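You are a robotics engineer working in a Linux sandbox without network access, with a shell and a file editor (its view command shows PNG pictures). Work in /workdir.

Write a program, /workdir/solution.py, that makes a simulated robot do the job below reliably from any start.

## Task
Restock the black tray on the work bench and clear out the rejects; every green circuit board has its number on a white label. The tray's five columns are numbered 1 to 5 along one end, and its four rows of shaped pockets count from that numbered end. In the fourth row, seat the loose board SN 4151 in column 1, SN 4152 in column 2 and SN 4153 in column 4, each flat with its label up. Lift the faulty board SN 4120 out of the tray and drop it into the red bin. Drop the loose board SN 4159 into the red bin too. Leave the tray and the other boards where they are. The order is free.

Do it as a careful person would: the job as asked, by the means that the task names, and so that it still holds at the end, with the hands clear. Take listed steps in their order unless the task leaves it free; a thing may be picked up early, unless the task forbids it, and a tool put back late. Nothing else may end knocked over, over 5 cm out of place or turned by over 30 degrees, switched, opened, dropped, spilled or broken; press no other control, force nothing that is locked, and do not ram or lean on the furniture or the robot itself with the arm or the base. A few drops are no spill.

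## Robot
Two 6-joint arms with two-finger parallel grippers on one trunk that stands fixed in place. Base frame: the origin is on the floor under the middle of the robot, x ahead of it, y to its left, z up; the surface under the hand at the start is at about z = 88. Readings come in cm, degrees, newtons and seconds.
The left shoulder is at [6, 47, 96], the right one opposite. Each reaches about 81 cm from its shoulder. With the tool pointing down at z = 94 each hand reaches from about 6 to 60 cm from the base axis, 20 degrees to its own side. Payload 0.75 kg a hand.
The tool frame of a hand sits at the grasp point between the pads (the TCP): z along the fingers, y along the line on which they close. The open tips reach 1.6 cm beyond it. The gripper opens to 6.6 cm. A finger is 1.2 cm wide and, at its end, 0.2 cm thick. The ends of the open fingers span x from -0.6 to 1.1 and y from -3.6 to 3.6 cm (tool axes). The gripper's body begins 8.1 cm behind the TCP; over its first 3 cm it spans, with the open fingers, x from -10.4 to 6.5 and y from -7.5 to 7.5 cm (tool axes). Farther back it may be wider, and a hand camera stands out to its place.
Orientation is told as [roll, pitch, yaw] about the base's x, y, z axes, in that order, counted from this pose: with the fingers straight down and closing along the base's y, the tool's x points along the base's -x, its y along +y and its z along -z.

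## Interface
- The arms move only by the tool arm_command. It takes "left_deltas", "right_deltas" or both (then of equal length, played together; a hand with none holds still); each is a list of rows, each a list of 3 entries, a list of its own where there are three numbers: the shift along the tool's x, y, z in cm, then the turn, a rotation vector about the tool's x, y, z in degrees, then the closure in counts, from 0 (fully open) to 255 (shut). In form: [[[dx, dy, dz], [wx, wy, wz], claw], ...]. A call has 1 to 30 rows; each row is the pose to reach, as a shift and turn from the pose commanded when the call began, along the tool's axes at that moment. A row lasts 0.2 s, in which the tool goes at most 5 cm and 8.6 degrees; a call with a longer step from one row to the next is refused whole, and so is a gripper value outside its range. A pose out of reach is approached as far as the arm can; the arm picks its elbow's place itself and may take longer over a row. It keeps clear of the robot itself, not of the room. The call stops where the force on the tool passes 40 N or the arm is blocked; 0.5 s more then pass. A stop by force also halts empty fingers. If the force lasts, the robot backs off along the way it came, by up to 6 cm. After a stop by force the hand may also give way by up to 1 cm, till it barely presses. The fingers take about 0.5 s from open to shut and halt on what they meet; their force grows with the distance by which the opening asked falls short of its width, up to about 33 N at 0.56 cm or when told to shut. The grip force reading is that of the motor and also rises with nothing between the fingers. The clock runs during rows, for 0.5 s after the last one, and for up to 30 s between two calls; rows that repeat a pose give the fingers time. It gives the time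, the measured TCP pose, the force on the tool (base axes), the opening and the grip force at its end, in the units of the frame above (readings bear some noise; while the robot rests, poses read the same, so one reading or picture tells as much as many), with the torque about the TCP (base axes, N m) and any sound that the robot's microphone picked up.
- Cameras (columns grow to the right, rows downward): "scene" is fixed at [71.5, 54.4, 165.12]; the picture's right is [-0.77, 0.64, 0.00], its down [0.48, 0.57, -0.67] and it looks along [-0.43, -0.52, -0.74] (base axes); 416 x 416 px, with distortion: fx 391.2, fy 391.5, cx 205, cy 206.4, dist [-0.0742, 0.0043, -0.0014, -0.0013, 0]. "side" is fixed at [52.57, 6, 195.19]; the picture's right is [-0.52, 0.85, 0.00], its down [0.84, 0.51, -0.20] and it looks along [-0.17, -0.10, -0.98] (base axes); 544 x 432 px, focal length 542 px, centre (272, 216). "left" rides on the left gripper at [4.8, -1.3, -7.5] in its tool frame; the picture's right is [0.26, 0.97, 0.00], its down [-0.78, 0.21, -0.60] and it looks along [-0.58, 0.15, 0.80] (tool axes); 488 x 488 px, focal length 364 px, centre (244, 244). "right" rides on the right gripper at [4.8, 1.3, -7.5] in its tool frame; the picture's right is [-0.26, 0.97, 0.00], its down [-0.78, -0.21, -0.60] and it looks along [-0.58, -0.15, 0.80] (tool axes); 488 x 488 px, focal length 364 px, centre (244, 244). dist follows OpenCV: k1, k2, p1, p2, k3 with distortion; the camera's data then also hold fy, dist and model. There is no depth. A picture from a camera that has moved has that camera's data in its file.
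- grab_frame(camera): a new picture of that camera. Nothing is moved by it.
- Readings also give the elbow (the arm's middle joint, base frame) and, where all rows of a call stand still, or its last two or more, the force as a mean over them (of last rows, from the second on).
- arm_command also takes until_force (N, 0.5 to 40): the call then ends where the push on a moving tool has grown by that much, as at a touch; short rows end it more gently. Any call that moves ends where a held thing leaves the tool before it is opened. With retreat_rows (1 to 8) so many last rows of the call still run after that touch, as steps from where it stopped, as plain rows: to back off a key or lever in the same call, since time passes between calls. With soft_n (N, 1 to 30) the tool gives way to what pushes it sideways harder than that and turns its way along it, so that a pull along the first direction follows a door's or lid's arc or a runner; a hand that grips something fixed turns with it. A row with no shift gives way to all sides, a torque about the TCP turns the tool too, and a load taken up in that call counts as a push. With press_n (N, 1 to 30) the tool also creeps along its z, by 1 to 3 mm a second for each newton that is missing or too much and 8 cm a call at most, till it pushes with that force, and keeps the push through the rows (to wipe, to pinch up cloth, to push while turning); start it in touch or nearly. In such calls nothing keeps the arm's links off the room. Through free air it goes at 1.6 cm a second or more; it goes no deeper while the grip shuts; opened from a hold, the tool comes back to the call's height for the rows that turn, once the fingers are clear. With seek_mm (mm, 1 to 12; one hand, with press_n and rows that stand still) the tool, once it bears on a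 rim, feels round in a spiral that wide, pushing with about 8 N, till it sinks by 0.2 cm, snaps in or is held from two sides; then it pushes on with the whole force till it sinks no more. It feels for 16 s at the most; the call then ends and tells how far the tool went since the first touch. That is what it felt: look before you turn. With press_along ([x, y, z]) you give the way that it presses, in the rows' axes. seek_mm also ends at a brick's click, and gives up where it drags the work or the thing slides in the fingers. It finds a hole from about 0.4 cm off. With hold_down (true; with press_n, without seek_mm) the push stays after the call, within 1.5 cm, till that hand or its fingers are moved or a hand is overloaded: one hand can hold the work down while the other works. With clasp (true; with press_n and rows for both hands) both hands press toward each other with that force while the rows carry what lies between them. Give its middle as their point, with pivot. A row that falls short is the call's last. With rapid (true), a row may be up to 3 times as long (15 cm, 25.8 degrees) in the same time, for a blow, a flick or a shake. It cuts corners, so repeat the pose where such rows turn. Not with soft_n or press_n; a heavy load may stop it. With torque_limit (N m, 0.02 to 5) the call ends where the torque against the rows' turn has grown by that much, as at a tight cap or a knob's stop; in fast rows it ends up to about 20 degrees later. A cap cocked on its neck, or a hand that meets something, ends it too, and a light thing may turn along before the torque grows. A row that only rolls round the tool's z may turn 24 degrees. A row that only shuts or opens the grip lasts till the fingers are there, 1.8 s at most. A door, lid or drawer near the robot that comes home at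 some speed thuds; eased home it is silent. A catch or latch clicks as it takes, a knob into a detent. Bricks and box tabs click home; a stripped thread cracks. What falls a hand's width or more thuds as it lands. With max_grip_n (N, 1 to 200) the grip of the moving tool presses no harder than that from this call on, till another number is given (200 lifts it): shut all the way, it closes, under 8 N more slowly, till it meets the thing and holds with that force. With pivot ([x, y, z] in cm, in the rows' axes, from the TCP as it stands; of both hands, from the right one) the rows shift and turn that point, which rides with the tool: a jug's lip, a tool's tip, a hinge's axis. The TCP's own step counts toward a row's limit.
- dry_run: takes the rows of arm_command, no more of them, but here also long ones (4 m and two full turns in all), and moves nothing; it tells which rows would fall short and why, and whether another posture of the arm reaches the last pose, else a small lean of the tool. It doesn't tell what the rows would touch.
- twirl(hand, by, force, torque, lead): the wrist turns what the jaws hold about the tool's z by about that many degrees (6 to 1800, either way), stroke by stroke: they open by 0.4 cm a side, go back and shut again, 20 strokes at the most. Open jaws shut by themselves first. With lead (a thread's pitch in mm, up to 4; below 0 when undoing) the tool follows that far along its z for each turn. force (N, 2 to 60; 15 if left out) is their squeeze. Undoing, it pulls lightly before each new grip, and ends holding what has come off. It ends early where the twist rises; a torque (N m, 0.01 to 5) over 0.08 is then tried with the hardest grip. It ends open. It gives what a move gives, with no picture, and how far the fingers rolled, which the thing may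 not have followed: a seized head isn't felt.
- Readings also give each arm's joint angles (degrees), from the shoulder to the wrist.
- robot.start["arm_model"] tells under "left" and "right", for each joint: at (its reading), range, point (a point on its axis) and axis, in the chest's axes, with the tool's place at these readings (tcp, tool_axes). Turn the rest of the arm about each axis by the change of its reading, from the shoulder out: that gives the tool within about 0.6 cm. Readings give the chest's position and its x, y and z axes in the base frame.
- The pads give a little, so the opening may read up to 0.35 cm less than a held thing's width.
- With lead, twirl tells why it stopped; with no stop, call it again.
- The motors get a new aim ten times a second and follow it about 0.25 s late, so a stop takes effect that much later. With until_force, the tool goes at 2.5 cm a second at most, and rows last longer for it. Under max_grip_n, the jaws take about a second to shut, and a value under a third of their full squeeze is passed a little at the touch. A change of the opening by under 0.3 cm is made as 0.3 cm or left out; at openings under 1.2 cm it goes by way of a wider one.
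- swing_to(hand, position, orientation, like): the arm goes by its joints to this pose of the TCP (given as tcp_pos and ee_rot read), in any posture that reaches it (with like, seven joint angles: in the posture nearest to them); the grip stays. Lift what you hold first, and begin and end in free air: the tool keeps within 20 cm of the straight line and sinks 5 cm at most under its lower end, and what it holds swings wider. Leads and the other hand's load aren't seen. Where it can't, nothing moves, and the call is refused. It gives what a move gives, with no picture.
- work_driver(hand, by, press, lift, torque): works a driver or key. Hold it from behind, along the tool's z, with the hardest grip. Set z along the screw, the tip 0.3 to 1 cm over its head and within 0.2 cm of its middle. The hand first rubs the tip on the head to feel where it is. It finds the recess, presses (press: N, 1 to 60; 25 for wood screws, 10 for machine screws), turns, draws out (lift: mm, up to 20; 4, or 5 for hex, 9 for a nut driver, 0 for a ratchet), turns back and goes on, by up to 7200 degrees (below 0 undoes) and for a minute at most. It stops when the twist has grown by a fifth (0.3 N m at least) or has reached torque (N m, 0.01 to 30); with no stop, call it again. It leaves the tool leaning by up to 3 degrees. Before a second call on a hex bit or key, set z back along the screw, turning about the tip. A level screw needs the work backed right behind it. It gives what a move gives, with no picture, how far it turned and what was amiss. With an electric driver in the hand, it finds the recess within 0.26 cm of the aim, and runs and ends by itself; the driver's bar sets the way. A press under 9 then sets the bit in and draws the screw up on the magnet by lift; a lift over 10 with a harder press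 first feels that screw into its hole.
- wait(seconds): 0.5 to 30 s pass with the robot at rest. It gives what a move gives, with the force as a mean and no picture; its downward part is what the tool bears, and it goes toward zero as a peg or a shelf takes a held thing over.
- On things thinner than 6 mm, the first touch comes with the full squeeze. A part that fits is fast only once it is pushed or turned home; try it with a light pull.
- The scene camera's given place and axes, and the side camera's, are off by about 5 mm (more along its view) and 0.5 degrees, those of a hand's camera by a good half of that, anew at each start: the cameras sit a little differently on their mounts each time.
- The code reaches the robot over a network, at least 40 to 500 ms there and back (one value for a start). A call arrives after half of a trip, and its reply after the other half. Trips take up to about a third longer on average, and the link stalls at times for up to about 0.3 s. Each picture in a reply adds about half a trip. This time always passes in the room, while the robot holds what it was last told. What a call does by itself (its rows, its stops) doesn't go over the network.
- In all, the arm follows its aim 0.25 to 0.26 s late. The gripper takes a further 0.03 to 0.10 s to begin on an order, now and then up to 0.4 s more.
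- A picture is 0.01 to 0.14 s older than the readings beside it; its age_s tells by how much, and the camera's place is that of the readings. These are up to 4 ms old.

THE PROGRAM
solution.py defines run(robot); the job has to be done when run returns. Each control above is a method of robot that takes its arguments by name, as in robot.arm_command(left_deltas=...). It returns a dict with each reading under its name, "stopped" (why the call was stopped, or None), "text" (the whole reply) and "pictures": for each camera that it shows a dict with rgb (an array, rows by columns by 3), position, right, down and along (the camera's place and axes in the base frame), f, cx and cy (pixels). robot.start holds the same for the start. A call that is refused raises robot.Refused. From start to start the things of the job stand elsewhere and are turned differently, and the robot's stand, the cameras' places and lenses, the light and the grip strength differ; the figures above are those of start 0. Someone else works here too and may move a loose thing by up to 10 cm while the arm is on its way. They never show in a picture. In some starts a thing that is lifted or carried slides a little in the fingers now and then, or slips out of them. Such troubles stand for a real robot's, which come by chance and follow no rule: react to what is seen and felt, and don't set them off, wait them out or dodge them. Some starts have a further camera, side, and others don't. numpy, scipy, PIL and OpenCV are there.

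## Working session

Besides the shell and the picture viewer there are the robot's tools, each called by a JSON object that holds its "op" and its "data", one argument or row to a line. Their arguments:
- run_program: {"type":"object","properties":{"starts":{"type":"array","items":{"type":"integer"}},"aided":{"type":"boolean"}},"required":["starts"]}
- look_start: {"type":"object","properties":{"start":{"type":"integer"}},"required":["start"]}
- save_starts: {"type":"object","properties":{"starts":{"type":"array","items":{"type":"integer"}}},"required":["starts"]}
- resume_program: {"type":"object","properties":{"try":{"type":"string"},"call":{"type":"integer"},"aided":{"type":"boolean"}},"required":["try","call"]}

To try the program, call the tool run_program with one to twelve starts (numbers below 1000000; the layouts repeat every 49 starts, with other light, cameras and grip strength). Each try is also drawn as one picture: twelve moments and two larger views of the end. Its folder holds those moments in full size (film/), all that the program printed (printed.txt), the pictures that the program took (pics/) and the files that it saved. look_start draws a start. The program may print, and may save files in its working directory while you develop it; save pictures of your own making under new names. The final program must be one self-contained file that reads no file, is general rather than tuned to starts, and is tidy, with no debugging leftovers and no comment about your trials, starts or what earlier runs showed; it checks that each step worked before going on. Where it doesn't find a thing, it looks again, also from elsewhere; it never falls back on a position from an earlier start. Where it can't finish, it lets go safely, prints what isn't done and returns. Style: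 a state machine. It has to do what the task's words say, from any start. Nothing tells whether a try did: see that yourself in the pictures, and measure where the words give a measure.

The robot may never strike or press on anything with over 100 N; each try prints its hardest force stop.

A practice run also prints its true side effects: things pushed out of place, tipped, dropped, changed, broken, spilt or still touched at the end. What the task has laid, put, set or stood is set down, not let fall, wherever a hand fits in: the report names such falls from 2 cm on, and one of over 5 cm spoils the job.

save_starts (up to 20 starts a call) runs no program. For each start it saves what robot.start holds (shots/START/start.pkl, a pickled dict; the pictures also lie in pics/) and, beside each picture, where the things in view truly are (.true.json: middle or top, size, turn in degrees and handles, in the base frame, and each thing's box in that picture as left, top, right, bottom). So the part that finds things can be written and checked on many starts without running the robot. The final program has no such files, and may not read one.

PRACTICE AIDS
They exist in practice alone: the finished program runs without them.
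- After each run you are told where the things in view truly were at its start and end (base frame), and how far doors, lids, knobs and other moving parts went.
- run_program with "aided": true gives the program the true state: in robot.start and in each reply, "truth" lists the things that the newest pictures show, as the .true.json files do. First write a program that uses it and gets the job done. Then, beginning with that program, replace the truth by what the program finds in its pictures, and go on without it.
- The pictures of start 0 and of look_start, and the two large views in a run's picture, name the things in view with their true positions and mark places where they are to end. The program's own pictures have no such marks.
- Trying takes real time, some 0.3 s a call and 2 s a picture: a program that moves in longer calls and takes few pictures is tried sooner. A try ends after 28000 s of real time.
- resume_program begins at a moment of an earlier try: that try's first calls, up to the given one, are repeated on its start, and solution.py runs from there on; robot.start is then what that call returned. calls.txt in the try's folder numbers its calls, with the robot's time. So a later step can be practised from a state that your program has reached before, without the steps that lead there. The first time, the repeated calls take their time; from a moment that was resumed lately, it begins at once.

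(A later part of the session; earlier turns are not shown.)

View /workdir/runs/024_start46/film.png

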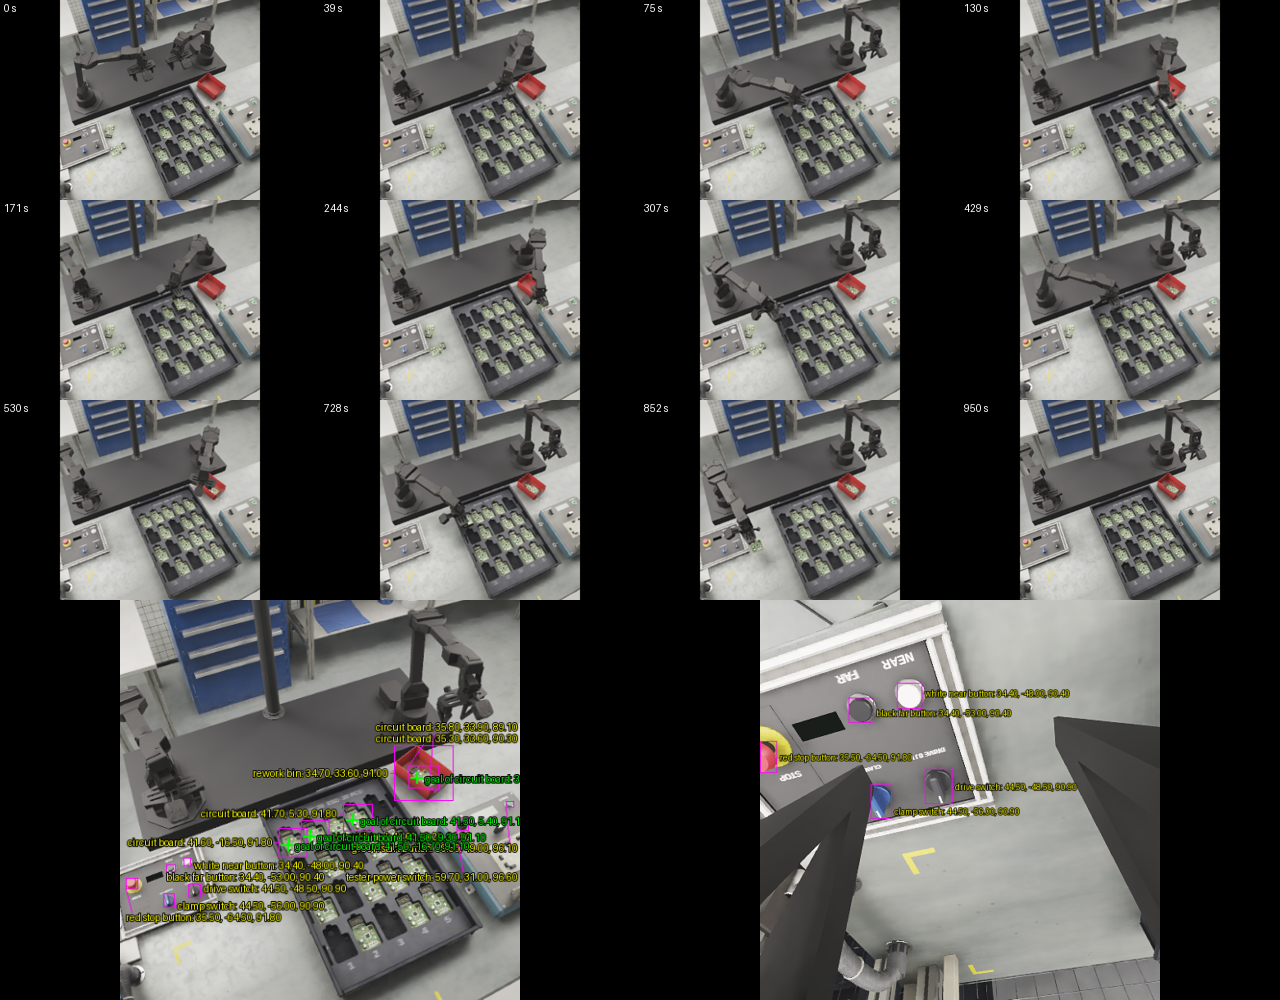

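```bash
cd /workdir && ls && cmp solution.py final_024.py && echo same && wc -l solution.py src/* && ls runs | tail -15 && cat runs/024_start46/printed.txt
```

```text
build.py
dev
final_024.py
mont.py
pics
runs
shots
snaps.py
solution.py
src
src_007
src_008
src_010
src_012
src_017
src_021
src_024
start0
truth.py
v
same
  2096 solution.py
    25 src/00_head.py
   116 src/10_geom.py
   143 src/20_view.py
    75 src/25_hand.py
    59 src/28_label.py
   211 src/30_board.py
    83 src/40_tray.py
    77 src/45_bin.py
    20 src/47_tester.py
   241 src/50_arm.py
   205 src/60_scene.py
   179 src/65_grip.py
   589 src/70_job.py
  4119 total
023_start163
023_start164
023_start165
024_start217
024_start222
024_start231
024_start40
024_start41
024_start42
024_start43
024_start44
024_start45
024_start46
024_start47
024_start48
Setback in take: something is in the right hand's way
Setback in take: something is in the right hand's way
Setback in insert: something is in the right hand's way
Setback in insert: something is in the right hand's way
Setback in insert: something is in the right hand's way
Setback in insert: something is in the right hand's way
The job is done.
```

```bash
cd /workdir && grep -n "strain\|SLACK\|in the .* way\|hand's way" solution.py | head -60
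```

```text
823:SLACK = np.array([0.2, 0.9, 0.3, 0.2, 0.2, 0.2])           # how far friction makes a joint trail its command
846:        self.strain = np.zeros(6)       # how much more than by their slack the joints have stayed behind
849:        self.load = self.way = None     # the held board's pose in the tool frame, and the way in which it is held
956:            slack = np.clip(slack + 15 * (joints - before), -SLACK, SLACK)
962:        self.slack = np.clip(behind, -SLACK, SLACK)
963:        self.strain = self.strain + behind - self.slack
1034:                noise = chosen * (JITTER + 0.15 * np.abs(np.sign(step) * SLACK - self.slack))
1045:        goal, self.strain = self.within_reach(goal, FULL_REACH), np.zeros(6)
1051:            if gap(self.tool, self.tool_at(self.joints + self.strain))[0] > 1.2:
1052:                raise Setback(f'something is in the {self.name} hand\'s way')
1302:    """The tool's pose in the frame of a board that it takes in this way, and the opening for that.
```

```bash
cd /workdir && sed -n 810,1075p solution.py
```

```text
    pixels = np.argwhere(labels == np.bincount(labels[labels > 0]).argmax())[:, ::-1]
    front = np.percentile(view.on_level(pixels, bench)[:, 0], 1)
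    right, left = np.percentile(view.on_level(pixels, bench + TESTER_HEIGHT)[:, 1], (0.2, 99.8))
    if front < view.camera[0, 3] + 4 or not 14 < left - right < TESTER_SIZE + 2:
        return None
    sides = min(right, left - TESTER_SIZE), max(left, right + TESTER_SIZE)
    return [(front + back, front + TESTER_SIZE, *sides, 0, bench + top)
            for back, top in ((0, TESTER_HEIGHT), (2.2, CONTROLS_HEIGHT))]


# ---------------------------------------------------------------- an arm

JOINTS = [0, 1, 3, 4, 5, 6]
SLACK = np.array([0.2, 0.9, 0.3, 0.2, 0.2, 0.2])           # how far friction makes a joint trail its command
JITTER = np.array([0.12, 0.25, 0.2, 0.15, 0.15, 0.15])     # how unevenly it follows a small step
ERROR_WEIGHTS = np.array([1, 1, 0.7, 2.5, 2.5, 4.5])       # per cm of shift and per radian of turn
REACH, FULL_REACH = 58.0, 58.9                             # from the shoulder to the wrist: as planned, and at most
CRUISE = BENCH + 9.5                                       # nothing that travels is lower than this
ROW_SHIFT, ROW_TURN = 2.2, 5.0


class Arm:
    """Moves one arm. Joint angles are as read; poses are true ones, with the joints' offsets allowed for."""

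    def __init__(self, robot, name):
        self.robot, self.name, self.side = robot, name, 1 if name == 'left' else -1
        start, model = robot.start, robot.start['arm_model'][name]
        chest = pose(rotation_of(start['chest axes']), start['chest position'])
        axes = np.array(model['axis'])[JOINTS] @ chest[:3, :3].T
        self.axes = axes / np.linalg.norm(axes, axis=1, keepdims=True)
        self.points = apply(chest, np.array(model['point'])[JOINTS])
        self.zero = np.array(model['at'])[JOINTS]
        self.zero_pose = chest @ pose(rotation_of(model['tool_axes']), model['tcp'])
        self.limits = np.array(model['range'])[JOINTS] + (4, -4)
        self.shoulder = self.points[1]
        self.offsets, self.slack = np.zeros(6), np.zeros(6)
        self.strain = np.zeros(6)       # how much more than by their slack the joints have stayed behind
        self.mount = MOUNTS[name]
        self.claw = claw_for(start[name + '_opening'])
        self.load = self.way = None     # the held board's pose in the tool frame, and the way in which it is held
        self.cruise = CRUISE
        self.read(start)
        self.free_opening = self.opening

    def read(self, reply):
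        """Takes in a reply; the finely read TCP makes up for the rounding of the joint angles."""
        joints = np.array(reply[self.name + '_joint angles'])[JOINTS]
        T, J = self.chain(joints)
        self.joints = joints + J[:3].T @ np.linalg.solve(J[:3] @ J[:3].T + 0.02 * np.eye(3),
                                                         reply[self.name + '_tcp_pos'] - T[:3, 3])
        self.opening = reply[self.name + '_opening']

    # -- kinematics

    def chain(self, angles):
        """The tool's pose, and its shift and turn (radians) for a degree of each joint."""
        T, axes, points = np.eye(4), np.zeros((6, 3)), np.zeros((6, 3))
        for k, (axis, point) in enumerate(zip(self.axes, self.points)):
            axes[k], points[k] = T[:3, :3] @ axis, apply(T, point)
            R = turn(axis * (angles[k] - self.zero[k]))
            T = T @ pose(R, point - R @ point)
        T = T @ self.zero_pose
        return T, np.radians(np.c_[np.cross(axes, T[:3, 3] - points), axes].T)

    def tool_at(self, joints):
        return self.chain(joints + self.offsets)[0]

    @property
    def tool(self):
        return self.tool_at(self.joints)

    @property
    def touching(self):
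        """Whether something pushes the empty fingers sideways."""
        return self.load is None and abs(self.opening - self.free_opening) > 0.07

    def solve(self, goal, joints=None):
        """Joint angles for a pose, nearest to the given ones if any; None where the joints can't get there."""
        fresh = joints is None
        if fresh:
            now, wanted = (apply(T, WRIST) - self.shoulder for T in (self.zero_pose, goal))
            swing = wrap(math.degrees(math.atan2(wanted[1], wanted[0]) - math.atan2(now[1], now[0])))
            joints = np.array([self.zero[0] + swing * self.axes[0, 2], 15, 70, 0, 95, 0])
            T, J = self.chain(joints)
            joints[5] = yaw_of(inv(T) @ goal) * np.sign(J[3:, 5] @ T[:3, 2])
        for _ in range(30):
            T, J = self.chain(joints + self.offsets)
            error = np.r_[goal[:3, 3] - T[:3, 3], np.radians(turn_vector(goal[:3, :3] @ T[:3, :3].T))]
            step = np.linalg.lstsq(J, error, rcond=1e-6)[0]
            joints = joints + step / max(1, np.abs(step).max() / 15)
            if np.abs(step).max() < 0.02:
                joints = wrap(joints) if fresh else joints
                margin = 0 if fresh else 3.5
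                return joints if np.all((joints > self.limits[:, 0] - margin) & (joints < self.limits[:, 1] + margin)) else None
        return None

    def solve_about(self, goal):
        """Like solve, but with a small turn about the fingers or less lean where a joint is at its end."""
        for share, yaw in itertools.product((0, 0.3, 0.6, 1), (0, 5, -5, 10, -10)):
            joints = self.solve(self.aloft(pose(turn(share * righting(goal)) @ goal[:3, :3], goal[:3, 3]) @ flat(0, 0, 0, yaw)))
            if joints is not None:
                return joints
        return None

    def stretch(self, T):
        return np.linalg.norm(apply(T, WRIST) - self.shoulder)

    def within_reach(self, T, reach=REACH):
        """The pose, leant about the TCP as far as needed to bring the wrist within reach."""
        for _ in range(25):
            excess = self.stretch(T) - reach
            if excess < 0.01:
                break
            axis = np.cross(T[:3, 2], apply(T, WRIST) - self.shoulder)
            T = pose(turn(axis / np.linalg.norm(axis) * min(2.8 * excess, 5)) @ T[:3, :3], T[:3, 3])
        return T

    def aloft(self, T):
        """The pose, raised until the hand and its load are above everything on the bench."""
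        points = hand_points(self.opening)
        if self.load is not None:
            points = np.vstack([points, apply(self.load, BOARD_BOX)])
        for _ in range(3):
            T = self.within_reach(T)
            T = raised(T, max(0, self.cruise - apply(T, points)[:, 2].min()))
        return self.within_reach(T)

    # -- motion

    def command(self, rows, **options):
        try:
            reply = self.robot.arm_command(**{self.name + '_deltas': rows}, **options)
        except self.robot.Refused as refusal:
            raise Setback(f'the {self.name} arm refused a move: {refusal}')
        self.read(reply)
        if reply['stopped']:
            self.slack = np.zeros(6)
            raise Setback(f'the {self.name} arm was stopped: {reply["stopped"]}')
        if self.load is not None and self.opening < EMPTY:
            raise Setback('the board has slipped out of the fingers')

    def play(self, path):
        """One call through these joint angles, each joint commanded ahead by its slack."""
        origin = inv(self.chain(self.joints + self.slack)[0])
        poses, slack = [np.eye(4)], self.slack
        for before, joints in zip([self.joints, *path], path):
            slack = np.clip(slack + 15 * (joints - before), -SLACK, SLACK)
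            last, T = poses[-1], origin @ self.chain(joints + slack)[0]
            count = math.ceil(max(np.divide(gap(last, T), (4.5, 8))) + 1e-9)
            poses += [between(last, T, (k + 1) / count) for k in range(count)]
        self.command([[T[:3, 3].tolist(), turn_vector(T).tolist(), self.claw] for T in poses[1:] + poses[-1:] * 2])
        behind = path[-1] + slack - self.joints
        self.slack = np.clip(behind, -SLACK, SLACK)
        self.strain = self.strain + behind - self.slack
        if gap(self.tool, self.tool_at(path[-1]))[0] > 2.5:
            raise Setback(f'the {self.name} arm fell short')

    def follow(self, path, pace=1.0):
        """Goes through these joint angles, easing in and out."""
        if any(joints is None for joints in path):
            raise Setback(f'the way is out of the {self.name} arm\'s reach')
        path = np.array([self.joints, *path])
        poses = [self.tool_at(joints) for joints in path]
        lengths = np.cumsum([0] + [max(np.divide(gap(A, B), (ROW_SHIFT, ROW_TURN))) / pace + 1e-6
                                   for A, B in zip(poses, poses[1:])])
        if lengths[-1] < 0.1:
            return
        parts = math.ceil(lengths[-1] / 15)
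        for part in range(parts):
            u = np.linspace(0, 1, math.ceil(1.5 * lengths[-1] / parts) + 2)[1:]
            at = (part + u * u * (3 - 2 * u)) * lengths[-1] / parts
            self.play(np.array([np.interp(at, lengths, column) for column in path.T]).T)

    def trace(self, poses, pace):
        """Goes through these poses, which are close to each other."""
        path = [self.joints]
        for T in poses:
            if path[-1] is not None:
                path.append(self.solve(self.within_reach(T, FULL_REACH), path[-1]))
        self.follow(path[1:], pace)

    def move(self, goal, pace=1.0):
        """Goes straight to a pose."""
        count = math.ceil(max(np.divide(gap(self.tool, goal), (1.5, 4))) + 1e-9)
        self.trace([between(self.tool, goal, (k + 1) / count) for k in range(count)], pace)

    def rise(self):
        self.move(self.aloft(self.tool), 0.6)

    def travel(self, goal):
        """Goes straight up, across above everything on the bench, and to the pose above `goal`."""
        last = self.solve_about(goal)
        if last is None:
            raise Setback(f'the place is out of the {self.name} arm\'s reach')
        self.rise()
        middle = np.zeros(3) if self.load is None else self.load[:3, 3]
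        start, end, path = apply(self.tool, middle), apply(self.tool_at(last), middle), []
        for share in np.linspace(0, 1, 21)[1:]:
            joints = self.joints + share * (last - self.joints)
            R = self.tool_at(joints)[:3, :3]
            path.append(self.solve(self.aloft(pose(R, start + share * (end - start) - R @ middle)), joints))
        self.follow(path)

    def wipe(self, shift):
        """Presses the fingertips down lightly and draws them along; the shift is in the base frame."""
        axes = self.chain(self.joints)[0][:3, :3].T
        rows = [[(share * axes @ shift).tolist(), [0, 0, 0], self.claw] for share in np.linspace(-0.2, 1.1, 30).clip(0, 1)]
        self.command(rows, press_n=2, press_along=(axes @ (0, 0, -1)).tolist())

    def miss(self, goal, focus):
        """The weighted error from the goal at the point `focus` of the tool, and how each joint changes it."""
        T, J = self.chain(self.joints + self.offsets)
        J[:3] += np.cross(J[3:].T, T[:3, :3] @ focus).T
        error = np.r_[apply(goal, focus) - apply(T, focus), np.radians(turn_vector(goal[:3, :3] @ T[:3, :3].T))]
        return error * ERROR_WEIGHTS, J * ERROR_WEIGHTS[:, None]

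    def nudge(self, goal, focus):
        """One small step toward the goal, with only those joints whose move gains more than its jitter costs."""
        error, J = self.miss(goal, focus)
        best, least = None, error @ error
        for chosen in map(np.array, itertools.product((False, True), repeat=6)):
            if chosen.any():
                step = np.zeros(6)
                step[chosen] = np.linalg.lstsq(J[:, chosen], error, rcond=None)[0]
                noise = chosen * (JITTER + 0.15 * np.abs(np.sign(step) * SLACK - self.slack))
                cost = np.sum((error - J @ step) ** 2) + np.sum((J * noise) ** 2)
                if cost < least and np.abs(step).max() < 6:
                    best, least = step, cost
        if best is not None:
            rows = math.ceil(np.linalg.norm(error) / 0.25)
            self.play([self.joints + best * (k + 1) / rows for k in range(rows)])
        return best is not None

    def settle(self, goal, focus, tolerance):
        """Goes straight to a pose nearby and corrects what friction leaves."""
        goal, self.strain = self.within_reach(goal, FULL_REACH), np.zeros(6)
        if np.linalg.norm(self.miss(goal, focus)[0]) > 1.3 or gap(self.tool, goal)[1] > 2.5:
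            self.move(goal, 0.5)
        for _ in range(6):
            if np.linalg.norm(self.miss(goal, focus)[0]) < tolerance or self.touching or not self.nudge(goal, focus):
                break
            if gap(self.tool, self.tool_at(self.joints + self.strain))[0] > 1.2:
                raise Setback(f'something is in the {self.name} hand\'s way')

    def set_opening(self, width):
        claw = claw_for(width)
        if claw != self.claw:
            self.claw = claw
            self.command([[[0, 0, 0], [0, 0, 0], claw]] * 4)
        self.free_opening = self.opening


# ---------------------------------------------------------------- what is known about the bench

class Fix(namedtuple('Fix', 'arm joints seen covariance', defaults=[None])):
    """A pose as a hand's camera saw it. In the base frame it follows the arm's latest calibration."""

    @property
    def camera(self):
        return self.arm.tool_at(self.joints) @ self.arm.mount

    @property
    def pose(self):
        return self.camera @ self.seen
```

```bash
cd /workdir && cat build.py && ls runs/024_start46 && head -5 runs/024_start46/calls.txt && wc -l runs/024_start46/calls.txt
```

```text
import glob,sys,textwrap
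parts=[open(f).read().strip('\n') for f in sorted(glob.glob('/workdir/src/*.py'))]
face=open('/workdir/dev/face.txt').read().replace('\n','')
data="# ---------------------------------------------------------------- data\n\n# The top face of a board, as a JPEG picture on FACE_GRID.\nBOARD_FACE = (\n"+'\n'.join("    '%s'"%l for l in textwrap.wrap(face,116))+")\n"
s='\n\n\n'.join(parts)+'\n\n\n'+data
if 'dev' in sys.argv: s+=open('/workdir/dev/debug.py').read()
for a in sys.argv[1:]:
    if a.endswith('.py'): s+=open('/workdir/dev/'+a).read()
    if '=' in a: s+='\n'+a+'\n'
open('/workdir/solution.py','w').write(s)
compile(s,'solution.py','exec'); print(len(s.splitlines()),'lines')
calls.txt
film
film.png
pics
printed.txt
solution.py
1 5.8 s arm_command
2 11.6 s arm_command
3 13.1 s arm_command
4 13.4 s grab_frame
5 15.3 s arm_command
462 runs/024_start46/calls.txt
```

```bash
cd /workdir && cat dev/debug.py && cat src/70_job.py | sed -n 1,330p
```

```text
# ================= development only =================
import pickle, time, sys, traceback
np.set_printoptions(precision=2, suppress=True, linewidth=220)
_LOG = open('log.txt', 'w'); _REC = []; _ST = {'truth': None, 'state': '', 't': 0, 'n': 0, 'calls': 0}
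def log(*a):
    print('%4d %6.1f' % (_ST['calls'], _ST['t']), *a, file=_LOG, flush=True)
class _Spy:
    def __init__(s, r): s.r = r; s.start = r.start; s.Refused = r.Refused
    def __getattr__(s, name):
        def call(**kw):
            rep = getattr(s.r, name)(**kw)
            _ST['calls'] += 1
            _ST['t'] = rep.get('time_s', _ST['t'])
            if name == 'grab_frame':
                _ST['truth'] = rep.get('truth'); _ST['pic'] = rep['pictures'][kw['camera']]
            if rep.get('stopped'): log('STOPPED', rep['stopped'])
            _ST['rep'] = rep
            return rep
        return call
def _way(I): return min(WAYS, key=lambda w: gap(w.frame @ pose(downward(0, 0)), I)[1] + 10 * np.linalg.norm(apply(I, TIP)[:2] - w.frame[:2, 3]))
def _wn(w): return [k for k, x in enumerate(WAYS) if x is w][0]
def _rel(I, w=None):
    w = w or (_ST['job'].grip.way if _ST['job'].grip and _ST['state'] not in ('inspect', 'peer') else _way(I)); J = inv(w.frame) @ I
    return '%s w%d%s' % (apply(J, TIP), _wn(w), turn_vector(downward(0, 0).T @ J[:3, :3]).round(1))
def _fmt(T): return '%s rpy%s' % (T[:3, 3], Rotation.from_matrix(T[:3, :3]).as_euler('xyz', degrees=True).round(1))
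_look = Scene.look
def _look2(self, arm):
    err = None; view = None; before = self.tray if self.tray_fix else None; load0 = arm.load
    try:
        view = _look(self, arm)
    except Setback as e:
        err = e
    _ST['n'] += 1
    cv2.imwrite('p%03d.png' % _ST['n'], _ST['pic']['rgb'][..., ::-1])
    _REC.append(dict(n=_ST['n'], state=_ST['state'], arm=arm.name, joints=arm.joints, offsets=arm.offsets, tool=arm.tool, mount=arm.mount, opening=arm.opening, load=arm.load, load0=load0,
                     tray0=before, tray=self.tray if self.tray_fix else None, tray_seen=self.tray_seen, bin=self.bin, bench=self.bench, boards=[(b.pose, b.number) for b in self.boards],
                     pic={k: v for k, v in _ST['pic'].items() if k != 'rgb'}, truth=_ST['truth'], calls=_ST['calls']))
    s = '  p%d %s tcp%s op%.2f' % (_ST['n'], arm.name[0], arm.tool[:3, 3], arm.opening)
    if self.tray_seen and before is not None:
        pt = apply(inv(before), arm.tool[:3, 3]) * (1, 1, 0); d = inv(before) @ self.tray
        L = spread(-pt, 1, 0) ; M = np.c_[np.eye(3), -np.cross(np.eye(3), pt)]
        s += ' tray d%s %.2f sd%s' % (apply(d, pt) - pt, gap(before, self.tray)[1], np.sqrt(np.diag(M @ self.tray_fix.covariance @ M.T)))
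    if arm.load is not None and not err:
        I = inv(arm.load); s += ' tip@board%s' % _rel(I) + (' UNSEEN' if arm.load is load0 else '')
    log(s, err or '')
    if err: raise err
    return view
Scene.look = _look2
_watch = Scene.watch
def _watch2(self, arm, view, board):
    b = board.pose; ok = _watch(self, arm, view, board); I = inv(board.pose) @ arm.tool
    log('    watch', ok, board.number, _fmt(board.pose), 'd%.2f' % gap(b, board.pose)[0], 'tip', _rel(I))
    return ok
Scene.watch = _watch2
_scan = Scene.scan
def _scan2(self, arm, view):
    _scan(self, arm, view)
    log('    scan', [(tuple(b.pose[:3, 3].round(1).tolist()), round(yaw_of(b.pose)), round(tilt_of(b.pose)), b.number) for b in self.boards if not self.pocket_of(b)], [self.pocket_of(b) for b in self.boards if self.pocket_of(b)])
Scene.scan = _scan2
_spot = Scene.spot_bin
def _spot2(self, view):
    r = _spot(self, view)
    if self.bin is not None: log('    bin', r, self.bin_sure, self.bin[:2, 3], round(yaw_of(self.bin)))
    return r
Scene.spot_bin = _spot2
_cal = Scene.calibrate
def _cal2(self):
    r = _cal(self)
    if r is not None and len(self.tray_fixes) in (5, 10): log('    cal', self.arms[0].offsets, self.arms[1].offsets, '%.2f' % self.bench, 'rms %.2f' % np.sqrt(np.mean(r[16:] ** 2)), _fmt(self.tray), [a.mount[:3, 3] - MOUNTS[a.name][:3, 3] for a in self.arms])
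Scene.calibrate = _cal2
_le = Job.load_errors
def _le2(self, target):
    e = _le(self, target)
    log('    errors h%.2f' % (inv(self.seat_of(self.order)) @ target)[2, 3], 'mean', e[[0, 1, 2]].mean(0), 'max', np.abs(e).max(0), 'zmin %.2f' % e[:, 2].min())
    return e
Job.load_errors = _le2
_plan = plan_grip
def plan_grip(scene, arms, board, target, *a):
    g = _plan(scene, arms, board, target, *a)
    log('    grip', g and (g.arm.name, '%.1f %.2f' % (g.cost, g.opening), _rel(g.tool, g.way), room(scene, g.arm, board @ g.tool, g.opening)))
    return g
_ap = Job.approach
def approach(self):
    r = _ap(self); g = self.grip
    log('    regrip', round(g.cost, 1), round(g.opening, 2), _rel(g.tool, g.way), room(self.scene, g.arm, self.board.pose @ g.tool, g.opening), 'in pocket', (inv(self.scene.tray @ seat(4, 5)) @ self.board.pose)[:3, 3])
    return r
Job.approach = approach
_fm = fit_mount
def fit_mount(views, mount):
    m = _fm(views, mount); log('    mount', len(views), m if m is None else (m[:3, 3] - mount[:3, 3], turn_vector(inv(mount) @ m))); return m
_ga = View.green_area
def _ga2(self, *a):
    r = _ga(self, *a); log('    green %.1f' % r); return r
View.green_area = _ga2
_bia = bin_is_at
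def bin_is_at(view, T):
    e = BinEvidence([view], T[2, 3], T[:2, 3]); r = _bia(view, T); log('    bin_is_at', r, e.red_area, e.mismatch((*T[:2, 3], yaw_of(T)))); return r
_play = Arm.play
def _play2(self, path):
    q0, s0 = self.joints, self.slack
    _play(self, path)
    if VERBOSE: log('      play n%d' % len(path), path[-1] - q0, 'err', self.joints - path[-1], 's0', s0, 'xyz', self.tool[:3, 3] - self.tool_at(path[-1])[:3, 3])
Arm.play = _play2
VERBOSE = True
def _wrap_state(name):
    f = getattr(Job, name)
    def g(self):
        _ST['state'] = name; log(name.upper(), self.order.number if self.order else '')
        try:
            return f(self)
        except Setback as e:
            log('SETBACK', name, e); raise
    g.__name__ = name
    setattr(Job, name, g)
for _n in 'make_room check_cameras locate_tray calibrate seek search inspect peer line_up prepare approach take lift carry_to_pocket insert release carry_to_bin drop recover put_back review finish turn_over lay_aside drag'.split():
    if hasattr(Job, _n): _wrap_state(_n)
def run(robot):
    t = time.time()
    try:
        _ST['job'] = Job(_Spy(robot)); _ST['job'].run()
    except Exception:
        log(traceback.format_exc()); print(traceback.format_exc()[-600:])
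    finally:
        pickle.dump(_REC, open('rec.pkl', 'wb'))
        print('pics', _ST['n'], 'calls', _ST['calls'], 'sim %.0f' % _ST['t'], 'real %.0f' % (time.time() - t))
_wipe = Arm.wipe
def _wipe2(self, shift):
    a = self.tool[:3, 3]; _wipe(self, shift); log('    wipe', shift, a, self.tool[:3, 3], _ST['rep'][self.name + '_ft_force'], _ST['rep']['text'][:200].replace('\n', ' '))
Arm.wipe = _wipe2
# ---------------------------------------------------------------- views

# Rays of a hand's camera that pass the fingers, and that also pass a held board.
ABOVE_FINGERS, BESIDE_LOAD = (0, -0.38, 1), (-0.3, -0.45, 1)
# Poses that show the fingers against the bench: x, y on the arm's own side, pitch, and yaw toward that side.
BACKDROPS = [(32, 42, 0, 0), (30, 44, 20, 35), (25, 48, 20, 0), (34, 36, 20, -35), (36, 52, 10, 60), (24, 36, 10, -20)]
# Views of the tray that calibrate an arm: x and height in the tray's frame, pitch and yaw.
TRAY_VIEWS = [(-18, 14, 28, 0), (-18, 12, 15, -45), (-19, 10, 0, -90), (-14, 16, 22, -80), (-22, 20, 12, 15),
              (-20, 16, 20, -25), (-16, 13, 10, -65), (-22, 12, 10, 0)]
# Places from which the bench is searched, in the tray's frame, on each arm's side.
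LOOKOUTS = [(-16, 30), (-16, 43), (-4, 34), (-28, 34), (-20, 9), (-4, 9), (-4, 50), (-28, 52), (-36, 10)]
# Views round the place where a board was last: shift in x and y, and yaw.
TRAIL = [(0, 0, -90), (0, 0, 0), (0, 0, 70), (0, 9, -90), (0, -9, -90), (9, 0, 0), (-9, 0, 0)]


def viewpoint(arm, point, z, yaw, slant):
    """A pose of the tool whose camera, at the height z, sees the point well; or as near to that as can be."""
    ray = ABOVE_FINGERS if arm.load is None else BESIDE_LOAD
    for pitch in (20, 10, 0):
        R = downward(pitch - slant, yaw)
        for _ in range(4):
            sight = R @ arm.mount[:3, :3] @ ray
            position = point + sight * (z - point[2]) / min(sight[2], -0.5) - R @ arm.mount[:3, 3]
            out = (position - arm.shoulder) * (1, 1, 0)
            position += out * (np.clip(np.linalg.norm(out), 22, 62) / np.linalg.norm(out) - 1)
            T = arm.aloft(pose(R, position))
            R = T[:3, :3]
        if arm.solve(T) is not None:
            break
    return T


# ---------------------------------------------------------------- the job

MAX_TRIES, MAX_VISITS, MAX_MISHAPS, MAX_SETBACKS = 10, 3, 3, 30
NEARBY, STEEP = 14.0, 25.0


class Order:
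    def __init__(self, number, from_tray, destination):
        self.number, self.from_tray, self.destination = number, from_tray, destination
        self.done = self.reviewed = False
        self.board = self.home = self.lost_at = None
        self.tries, self.tried_at = 0, np.eye(4)
        self.failures = []          # the ways in which the board could not be taken at that pose

    def __str__(self):
        if self.destination == BIN:
            return f'SN {self.number} into the bin'
        return f'SN {self.number} into row {self.destination[0]}, column {self.destination[1]}'


class Job:
    """The state machine: each state is a method that returns the next one."""

    def __init__(self, robot):
        self.arms = [Arm(robot, 'left'), Arm(robot, 'right')]
        self.scene = Scene(robot, self.arms)
        self.orders = [Order(*order) for order in ORDERS]
        self.arm = self.order = self.board = self.grip = None
        self.direct = False                     # whether the grip suits the board's destination
        self.taken_from, self.spots = None, []  # where the held board lay, and where boards have lain on the bench
        self.back_in_bin = False                # whether a board is known to lie in the bin with its label down
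        self.preview = None                     # the tray as it was seen from above the pocket
        self.lookouts = []                      # views still to be taken of the whole bench,
        self.trail, self.trail_at = [], None    # and round the place where a board was lost
        self.setbacks, self.mishaps, self.calibrated = 0, 0, False

    def run(self):
        state = self.make_room
        while state:
            try:
                state = state()
            except (Setback, np.linalg.LinAlgError, cv2.error) as setback:
                print(f'Setback in {state.__name__}: {setback}')
                self.setbacks += 1
                state = self.recover if self.setbacks < MAX_SETBACKS + 5 else None
        undone = [str(order) for order in self.orders if not order.done]
        print('Not done: ' + '; '.join(undone) if undone else 'The job is done.')

    # -- helpers

    def park(self, arm):
        arm.travel(pose(downward(0, 0), (32, arm.side * 42, BENCH + 23)))

    def use(self, arm):
        """Makes this arm the working one; the other gets out of its way. Both keep above all known boards."""
        tops = [apply(board.pose, BOARD_BOX)[:, 2].max() for board in self.scene.boards if not board.missing]
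        for each in self.arms:
            each.cruise = max([CRUISE - 2] + tops) + 2
        if self.arm not in (None, arm):
            self.park(self.arm)
        self.arm = arm
        return arm

    def nearest_arm(self, point):
        return min(self.arms, key=lambda arm: np.linalg.norm(arm.shoulder - point))

    def look_from(self, arm, T):
        self.use(arm).travel(T)
        return self.scene.look(arm)

    def look_at(self, arm, point, z, yaw, slant=0):
        """A picture of this point from the height z, with the fingers out of the way if they are empty."""
        self.use(arm).rise()
        if arm.load is None:
            arm.set_opening(FULL_OPENING)
        return self.look_from(arm, viewpoint(arm, point, z, yaw, slant))

    def survey(self, point, yaw, height=33):
        """Looks down at this point from high up, with the nearer arm, and takes in all that is there."""
        arm = self.nearest_arm(point)
        self.scene.scan(arm, self.look_at(arm, point, self.scene.bench + height, yaw))

    def measure_bin(self, arm, yaw=0):
        """Looks at the bin from more and more sides until its pose is certain."""
        scene, views = self.scene, []
        for offset, height in ((0, 32), (-90, 32), (70, 32), (-45, 37)):
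            views.append(self.look_at(arm, scene.bin[:3, 3] + (0, 0, BIN_HEIGHT), scene.bench + height, yaw + offset))
            if scene.spot_bin(views):
                return True
        return False

    def start_trail(self, point):
        self.trail_at = np.array([point[0], point[1], self.scene.bench + 3])
        self.trail = list(TRAIL)

    def lose(self, point):
        """The board has got to somewhere near this point; what lay round there has to be seen anew."""
        scene, self.arm.load = self.scene, None
        scene.boards = [board for board in scene.boards if level_distance(board.place, point) > NEARBY]
        self.order.lost_at = point
        self.start_trail(point)

    def open_orders(self):
        return [order for order in self.orders if not order.done and order.tries < MAX_TRIES]

    def seat_of(self, order):
        return None if order.destination == BIN else self.scene.tray @ seat(*order.destination)

    # -- states: getting ready

    def make_room(self):
        for arm in self.arms:
            arm.set_opening(FULL_OPENING)
            self.park(arm)
        return self.check_cameras

    def check_cameras(self):
        """Finds each camera's place on its hand."""
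        for arm in self.arms:
            for x, y, pitch, yaw in BACKDROPS:
                if arm in self.scene.open_views:
                    arm.travel(pose(downward(pitch, arm.side * yaw), (x, arm.side * y, BENCH + 23)))
                    self.scene.look(arm)
        return self.locate_tray

    def locate_tray(self):
        for x, y, yaw in itertools.product((32, 42), (10, -10, 25, -25), (0, -40)):
            arm = self.arms[y < 0]
            view = self.look_from(arm, pose(downward(10, yaw), (x, y, BENCH + 27)))
            self.scene.search_tray(arm, view, self.scene.search(view))
            if self.scene.tray_seen:
                return self.calibrate
        print('The tray was not found.')
        return self.finish

    def calibrate(self):
        """Shows the tray to each arm in several postures, then looks over both sides of the bench."""
        scene = self.scene
        for arm in sorted(self.arms, key=lambda arm: arm is not self.arm):
            for x, height, pitch, yaw in TRAY_VIEWS:
                T = pose(downward(pitch, yaw), apply(scene.tray, (x, 3 + 9 * arm.side, height)))
                if sum(fix.arm is arm for fix in scene.tray_fixes) < 5 and arm.solve_about(T) is not None:
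                    view = self.look_from(arm, T)
                    if not scene.tray_seen:
                        scene.search_tray(arm, view, scene.search(view))
                    if scene.tray_seen:
                        scene.tray_fixes.append(scene.tray_fix)
                        scene.calibrate()
            if sum(fix.arm is arm for fix in scene.tray_fixes) < 3 and self.setbacks < 3:
                raise Setback(f'the {arm.name} camera saw too little of the tray')
        self.calibrated = True
        self.lookouts = [(apply(scene.tray, (x, side * y, 0)), yaw)
                         for yaw in (0, -50) for x, y in LOOKOUTS for side in (1, -1)]
        side = self.arm.side
        for y in (33 * side, -33 * side, -11 * side):
            self.survey(apply(scene.tray, (-14, y, 0)), 0)
        return self.choose

    # -- states: finding the next board

    def urgency(self, board, orders):
        """How soon this board deserves a close look (least first); None if it doesn't."""
        scene, place = self.scene, board.place
        if board.visits >= MAX_VISITS or board.number not in [None] + [order.number for order in orders]:
            return None
        pocket = scene.pocket_of(board)
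        if self.back_in_bin and upturned(board.pose) and scene.in_bin(board):
            return None
        if self.trail:
            away = level_distance(place, self.trail_at)
            skip = board.missing or board.visits or away > NEARBY or pocket and self.trail == TRAIL[1:]
            return None if skip else away + NEARBY * scene.covered(board)
        lost_here = any(order.lost_at is not None and level_distance(order.lost_at, place) < NEARBY for order in orders)
        if board.number is None and not lost_here:
            if scene.in_bin(board) or pocket and not any(order.from_tray or pocket == order.destination for order in orders):
                return None
        arm = self.nearest_arm(place)
        # Loose boards nearer to the tray go first, so that none is carried over another.
        rank = 100 + level_distance(place, arm.shoulder) if pocket else abs(apply(inv(scene.tray), place)[1])
        return rank + 60 * (arm is not self.arm) + 150 * (board.missing or scene.covered(board))

    def choose(self):
        scene, orders = self.scene, self.open_orders()
        if not orders:
            return self.review
        if not scene.bin_sure and self.lookouts and not self.trail:
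            return self.search
        ranked = [(urgency, board) for board in scene.boards if (urgency := self.urgency(board, orders)) is not None]
        if ranked and self.trail != TRAIL:
            self.board = cheapest(ranked)
            return self.inspect
        return self.seek if self.trail else self.search if self.lookouts else self.review

    def seek(self):
        """Looks round the place where a board was lost."""
        x, y, yaw = self.trail.pop(0)
        self.survey(self.trail_at + (x, y, 0), yaw, 28)
        return self.choose

    def search(self):
        """Looks over another part of the bench, or again at a bin that was seen only in part."""
        scene = self.scene
        if scene.bin is not None and not scene.bin_sure:
            if self.measure_bin(self.nearest_arm(scene.bin[:3, 3])):
                return self.choose
            scene.bin = None
        self.survey(*self.lookouts.pop(0))
        return self.choose

    def inspect(self):
        """Reads the board's label from above, or from the side that a leaning board faces."""
        scene, board = self.scene, self.board
        arm = self.use(self.nearest_arm(board.place))
        yaw, slant = yaw_of(board.pose) - 90, 0
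        if slope_of(board.pose) > STEEP:
            x, y, _ = board.place - backed(board.pose, 1)[:3, 3]
            yaw, slant = math.degrees(math.atan2(y, x)), min(slope_of(board.pose), 45)
        board.visits += 1
        view = self.look_at(arm, board.place, arm.cruise + 10.3, yaw + (0, 30, -30)[board.visits - 1], slant)
        if scene.watch(arm, view, board):
            return self.peer if board.number is None and tilt_of(board.pose) < STEEP else self.assign
        board.missing = True
        scene.scan(arm, view)
        for order in self.orders:
            if order.board is board:
                order.lost_at = board.place
        if board.missing and board.visits == 1 and not self.trail:
            self.start_trail(board.place)
        return self.choose

    def peer(self):
        """Reads a label from close by, with the fingers nearly shut and beside it."""
        scene, arm, board = self.scene, self.arm, self.board
        for yaw in sorted(range(-180, 180, 30), key=abs):
            R = downward(0, yaw_of(board.pose) + 180 + yaw)
            T = arm.within_reach(pose(R, apply(board.pose, LABEL) + (0, 0, 3.5) - R @ (TIP + (2.8, 0, 0))))
            if np.all(room(scene, arm, T, 1.5)[:3] > (1.5, 1.5, 8)) and arm.solve(T) is not None:
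                arm.set_opening(1.5)
                if scene.watch(arm, self.look_from(arm, T), board):
                    arm.move(T, 0.6)
                    scene.watch(arm, scene.look(arm), board)
                    arm.rise()
                break
        return self.assign

    def assign(self):
        """Takes up the order that this board belongs to. One that has tipped over and hides its label is a lost one."""
        scene, board, orders = self.scene, self.board, self.open_orders()
        lost = [order for order in orders if order.lost_at is not None]
        if board.number is None and tilt_of(board.pose) > STEEP:
            lost.sort(key=lambda order: (level_distance(order.lost_at, board.place) > 2 * NEARBY, order.destination == BIN))
            order = next(iter(lost), None)
        else:
            order = next((order for order in (self.trail and lost or orders) if order.number == board.number), None)
        if order is None:
            return self.choose
        self.order = order
        order.board, order.from_tray, board.visits, self.trail = board, False, 0, []
        if board.number is not None:
            order.lost_at = None
        scene.boards = [other for other in scene.boards if other.number != order.number and other is not board] + [board]
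        order.done = scene.in_bin(board) if order.destination == BIN else scene.seated(board, order.destination)
        self.back_in_bin |= order.done and upturned(board.pose)
        return self.choose if order.done else self.prepare

    # -- states: picking

    def prepare(self):
        """Looks at the board's destination while the hand is still empty, and chooses the arm and the grip."""
        scene, order = self.scene, self.order
        order.tries += 1
        if order.home is None:
            order.home = self.board.place
        if np.any(np.greater(gap(order.tried_at, self.board.pose), (2.5, 20))):
            order.tried_at, order.failures = self.board.pose, []
        if order.destination == BIN:
            seen_with_board = scene.tray_fix
            if scene.bin is None or not self.measure_bin(self.nearest_arm(scene.bin[:3, 3])):
                raise Setback('the bin is not in sight')
            scene.tray_fix = seen_with_board
            self.grip = next((grip for grip in self.free_grips(scene.bin[:3, 3])
                              if place_in_bin(scene, grip.arm, inv(grip.tool), grip.opening) is not None), None)
        else:
            self.grip = plan_grip(scene, self.arms, self.board.pose, self.seat_of(order), order.failures)
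        self.direct = self.grip is not None
        self.grip = self.grip or next(self.free_grips(order.home), None)
        if self.grip is None:
            return self.drag
        if self.direct and order.destination != BIN:
            self.view_pocket(self.grip.arm, self.grip.tool)
            view = self.look_from(self.arm, self.seat_of(order) @ self.grip.tool)
            self.preview, target = scene.tray_fix, self.seat_of(order)
            if level_distance(self.board.place, target[:3, 3]) > 9 and view.green_area(target, 4.2, 2.5) > 5:
                scene.scan(self.arm, view)
                raise Setback('the pocket is not empty')
        return self.approach

    def free_grips(self, point):
```

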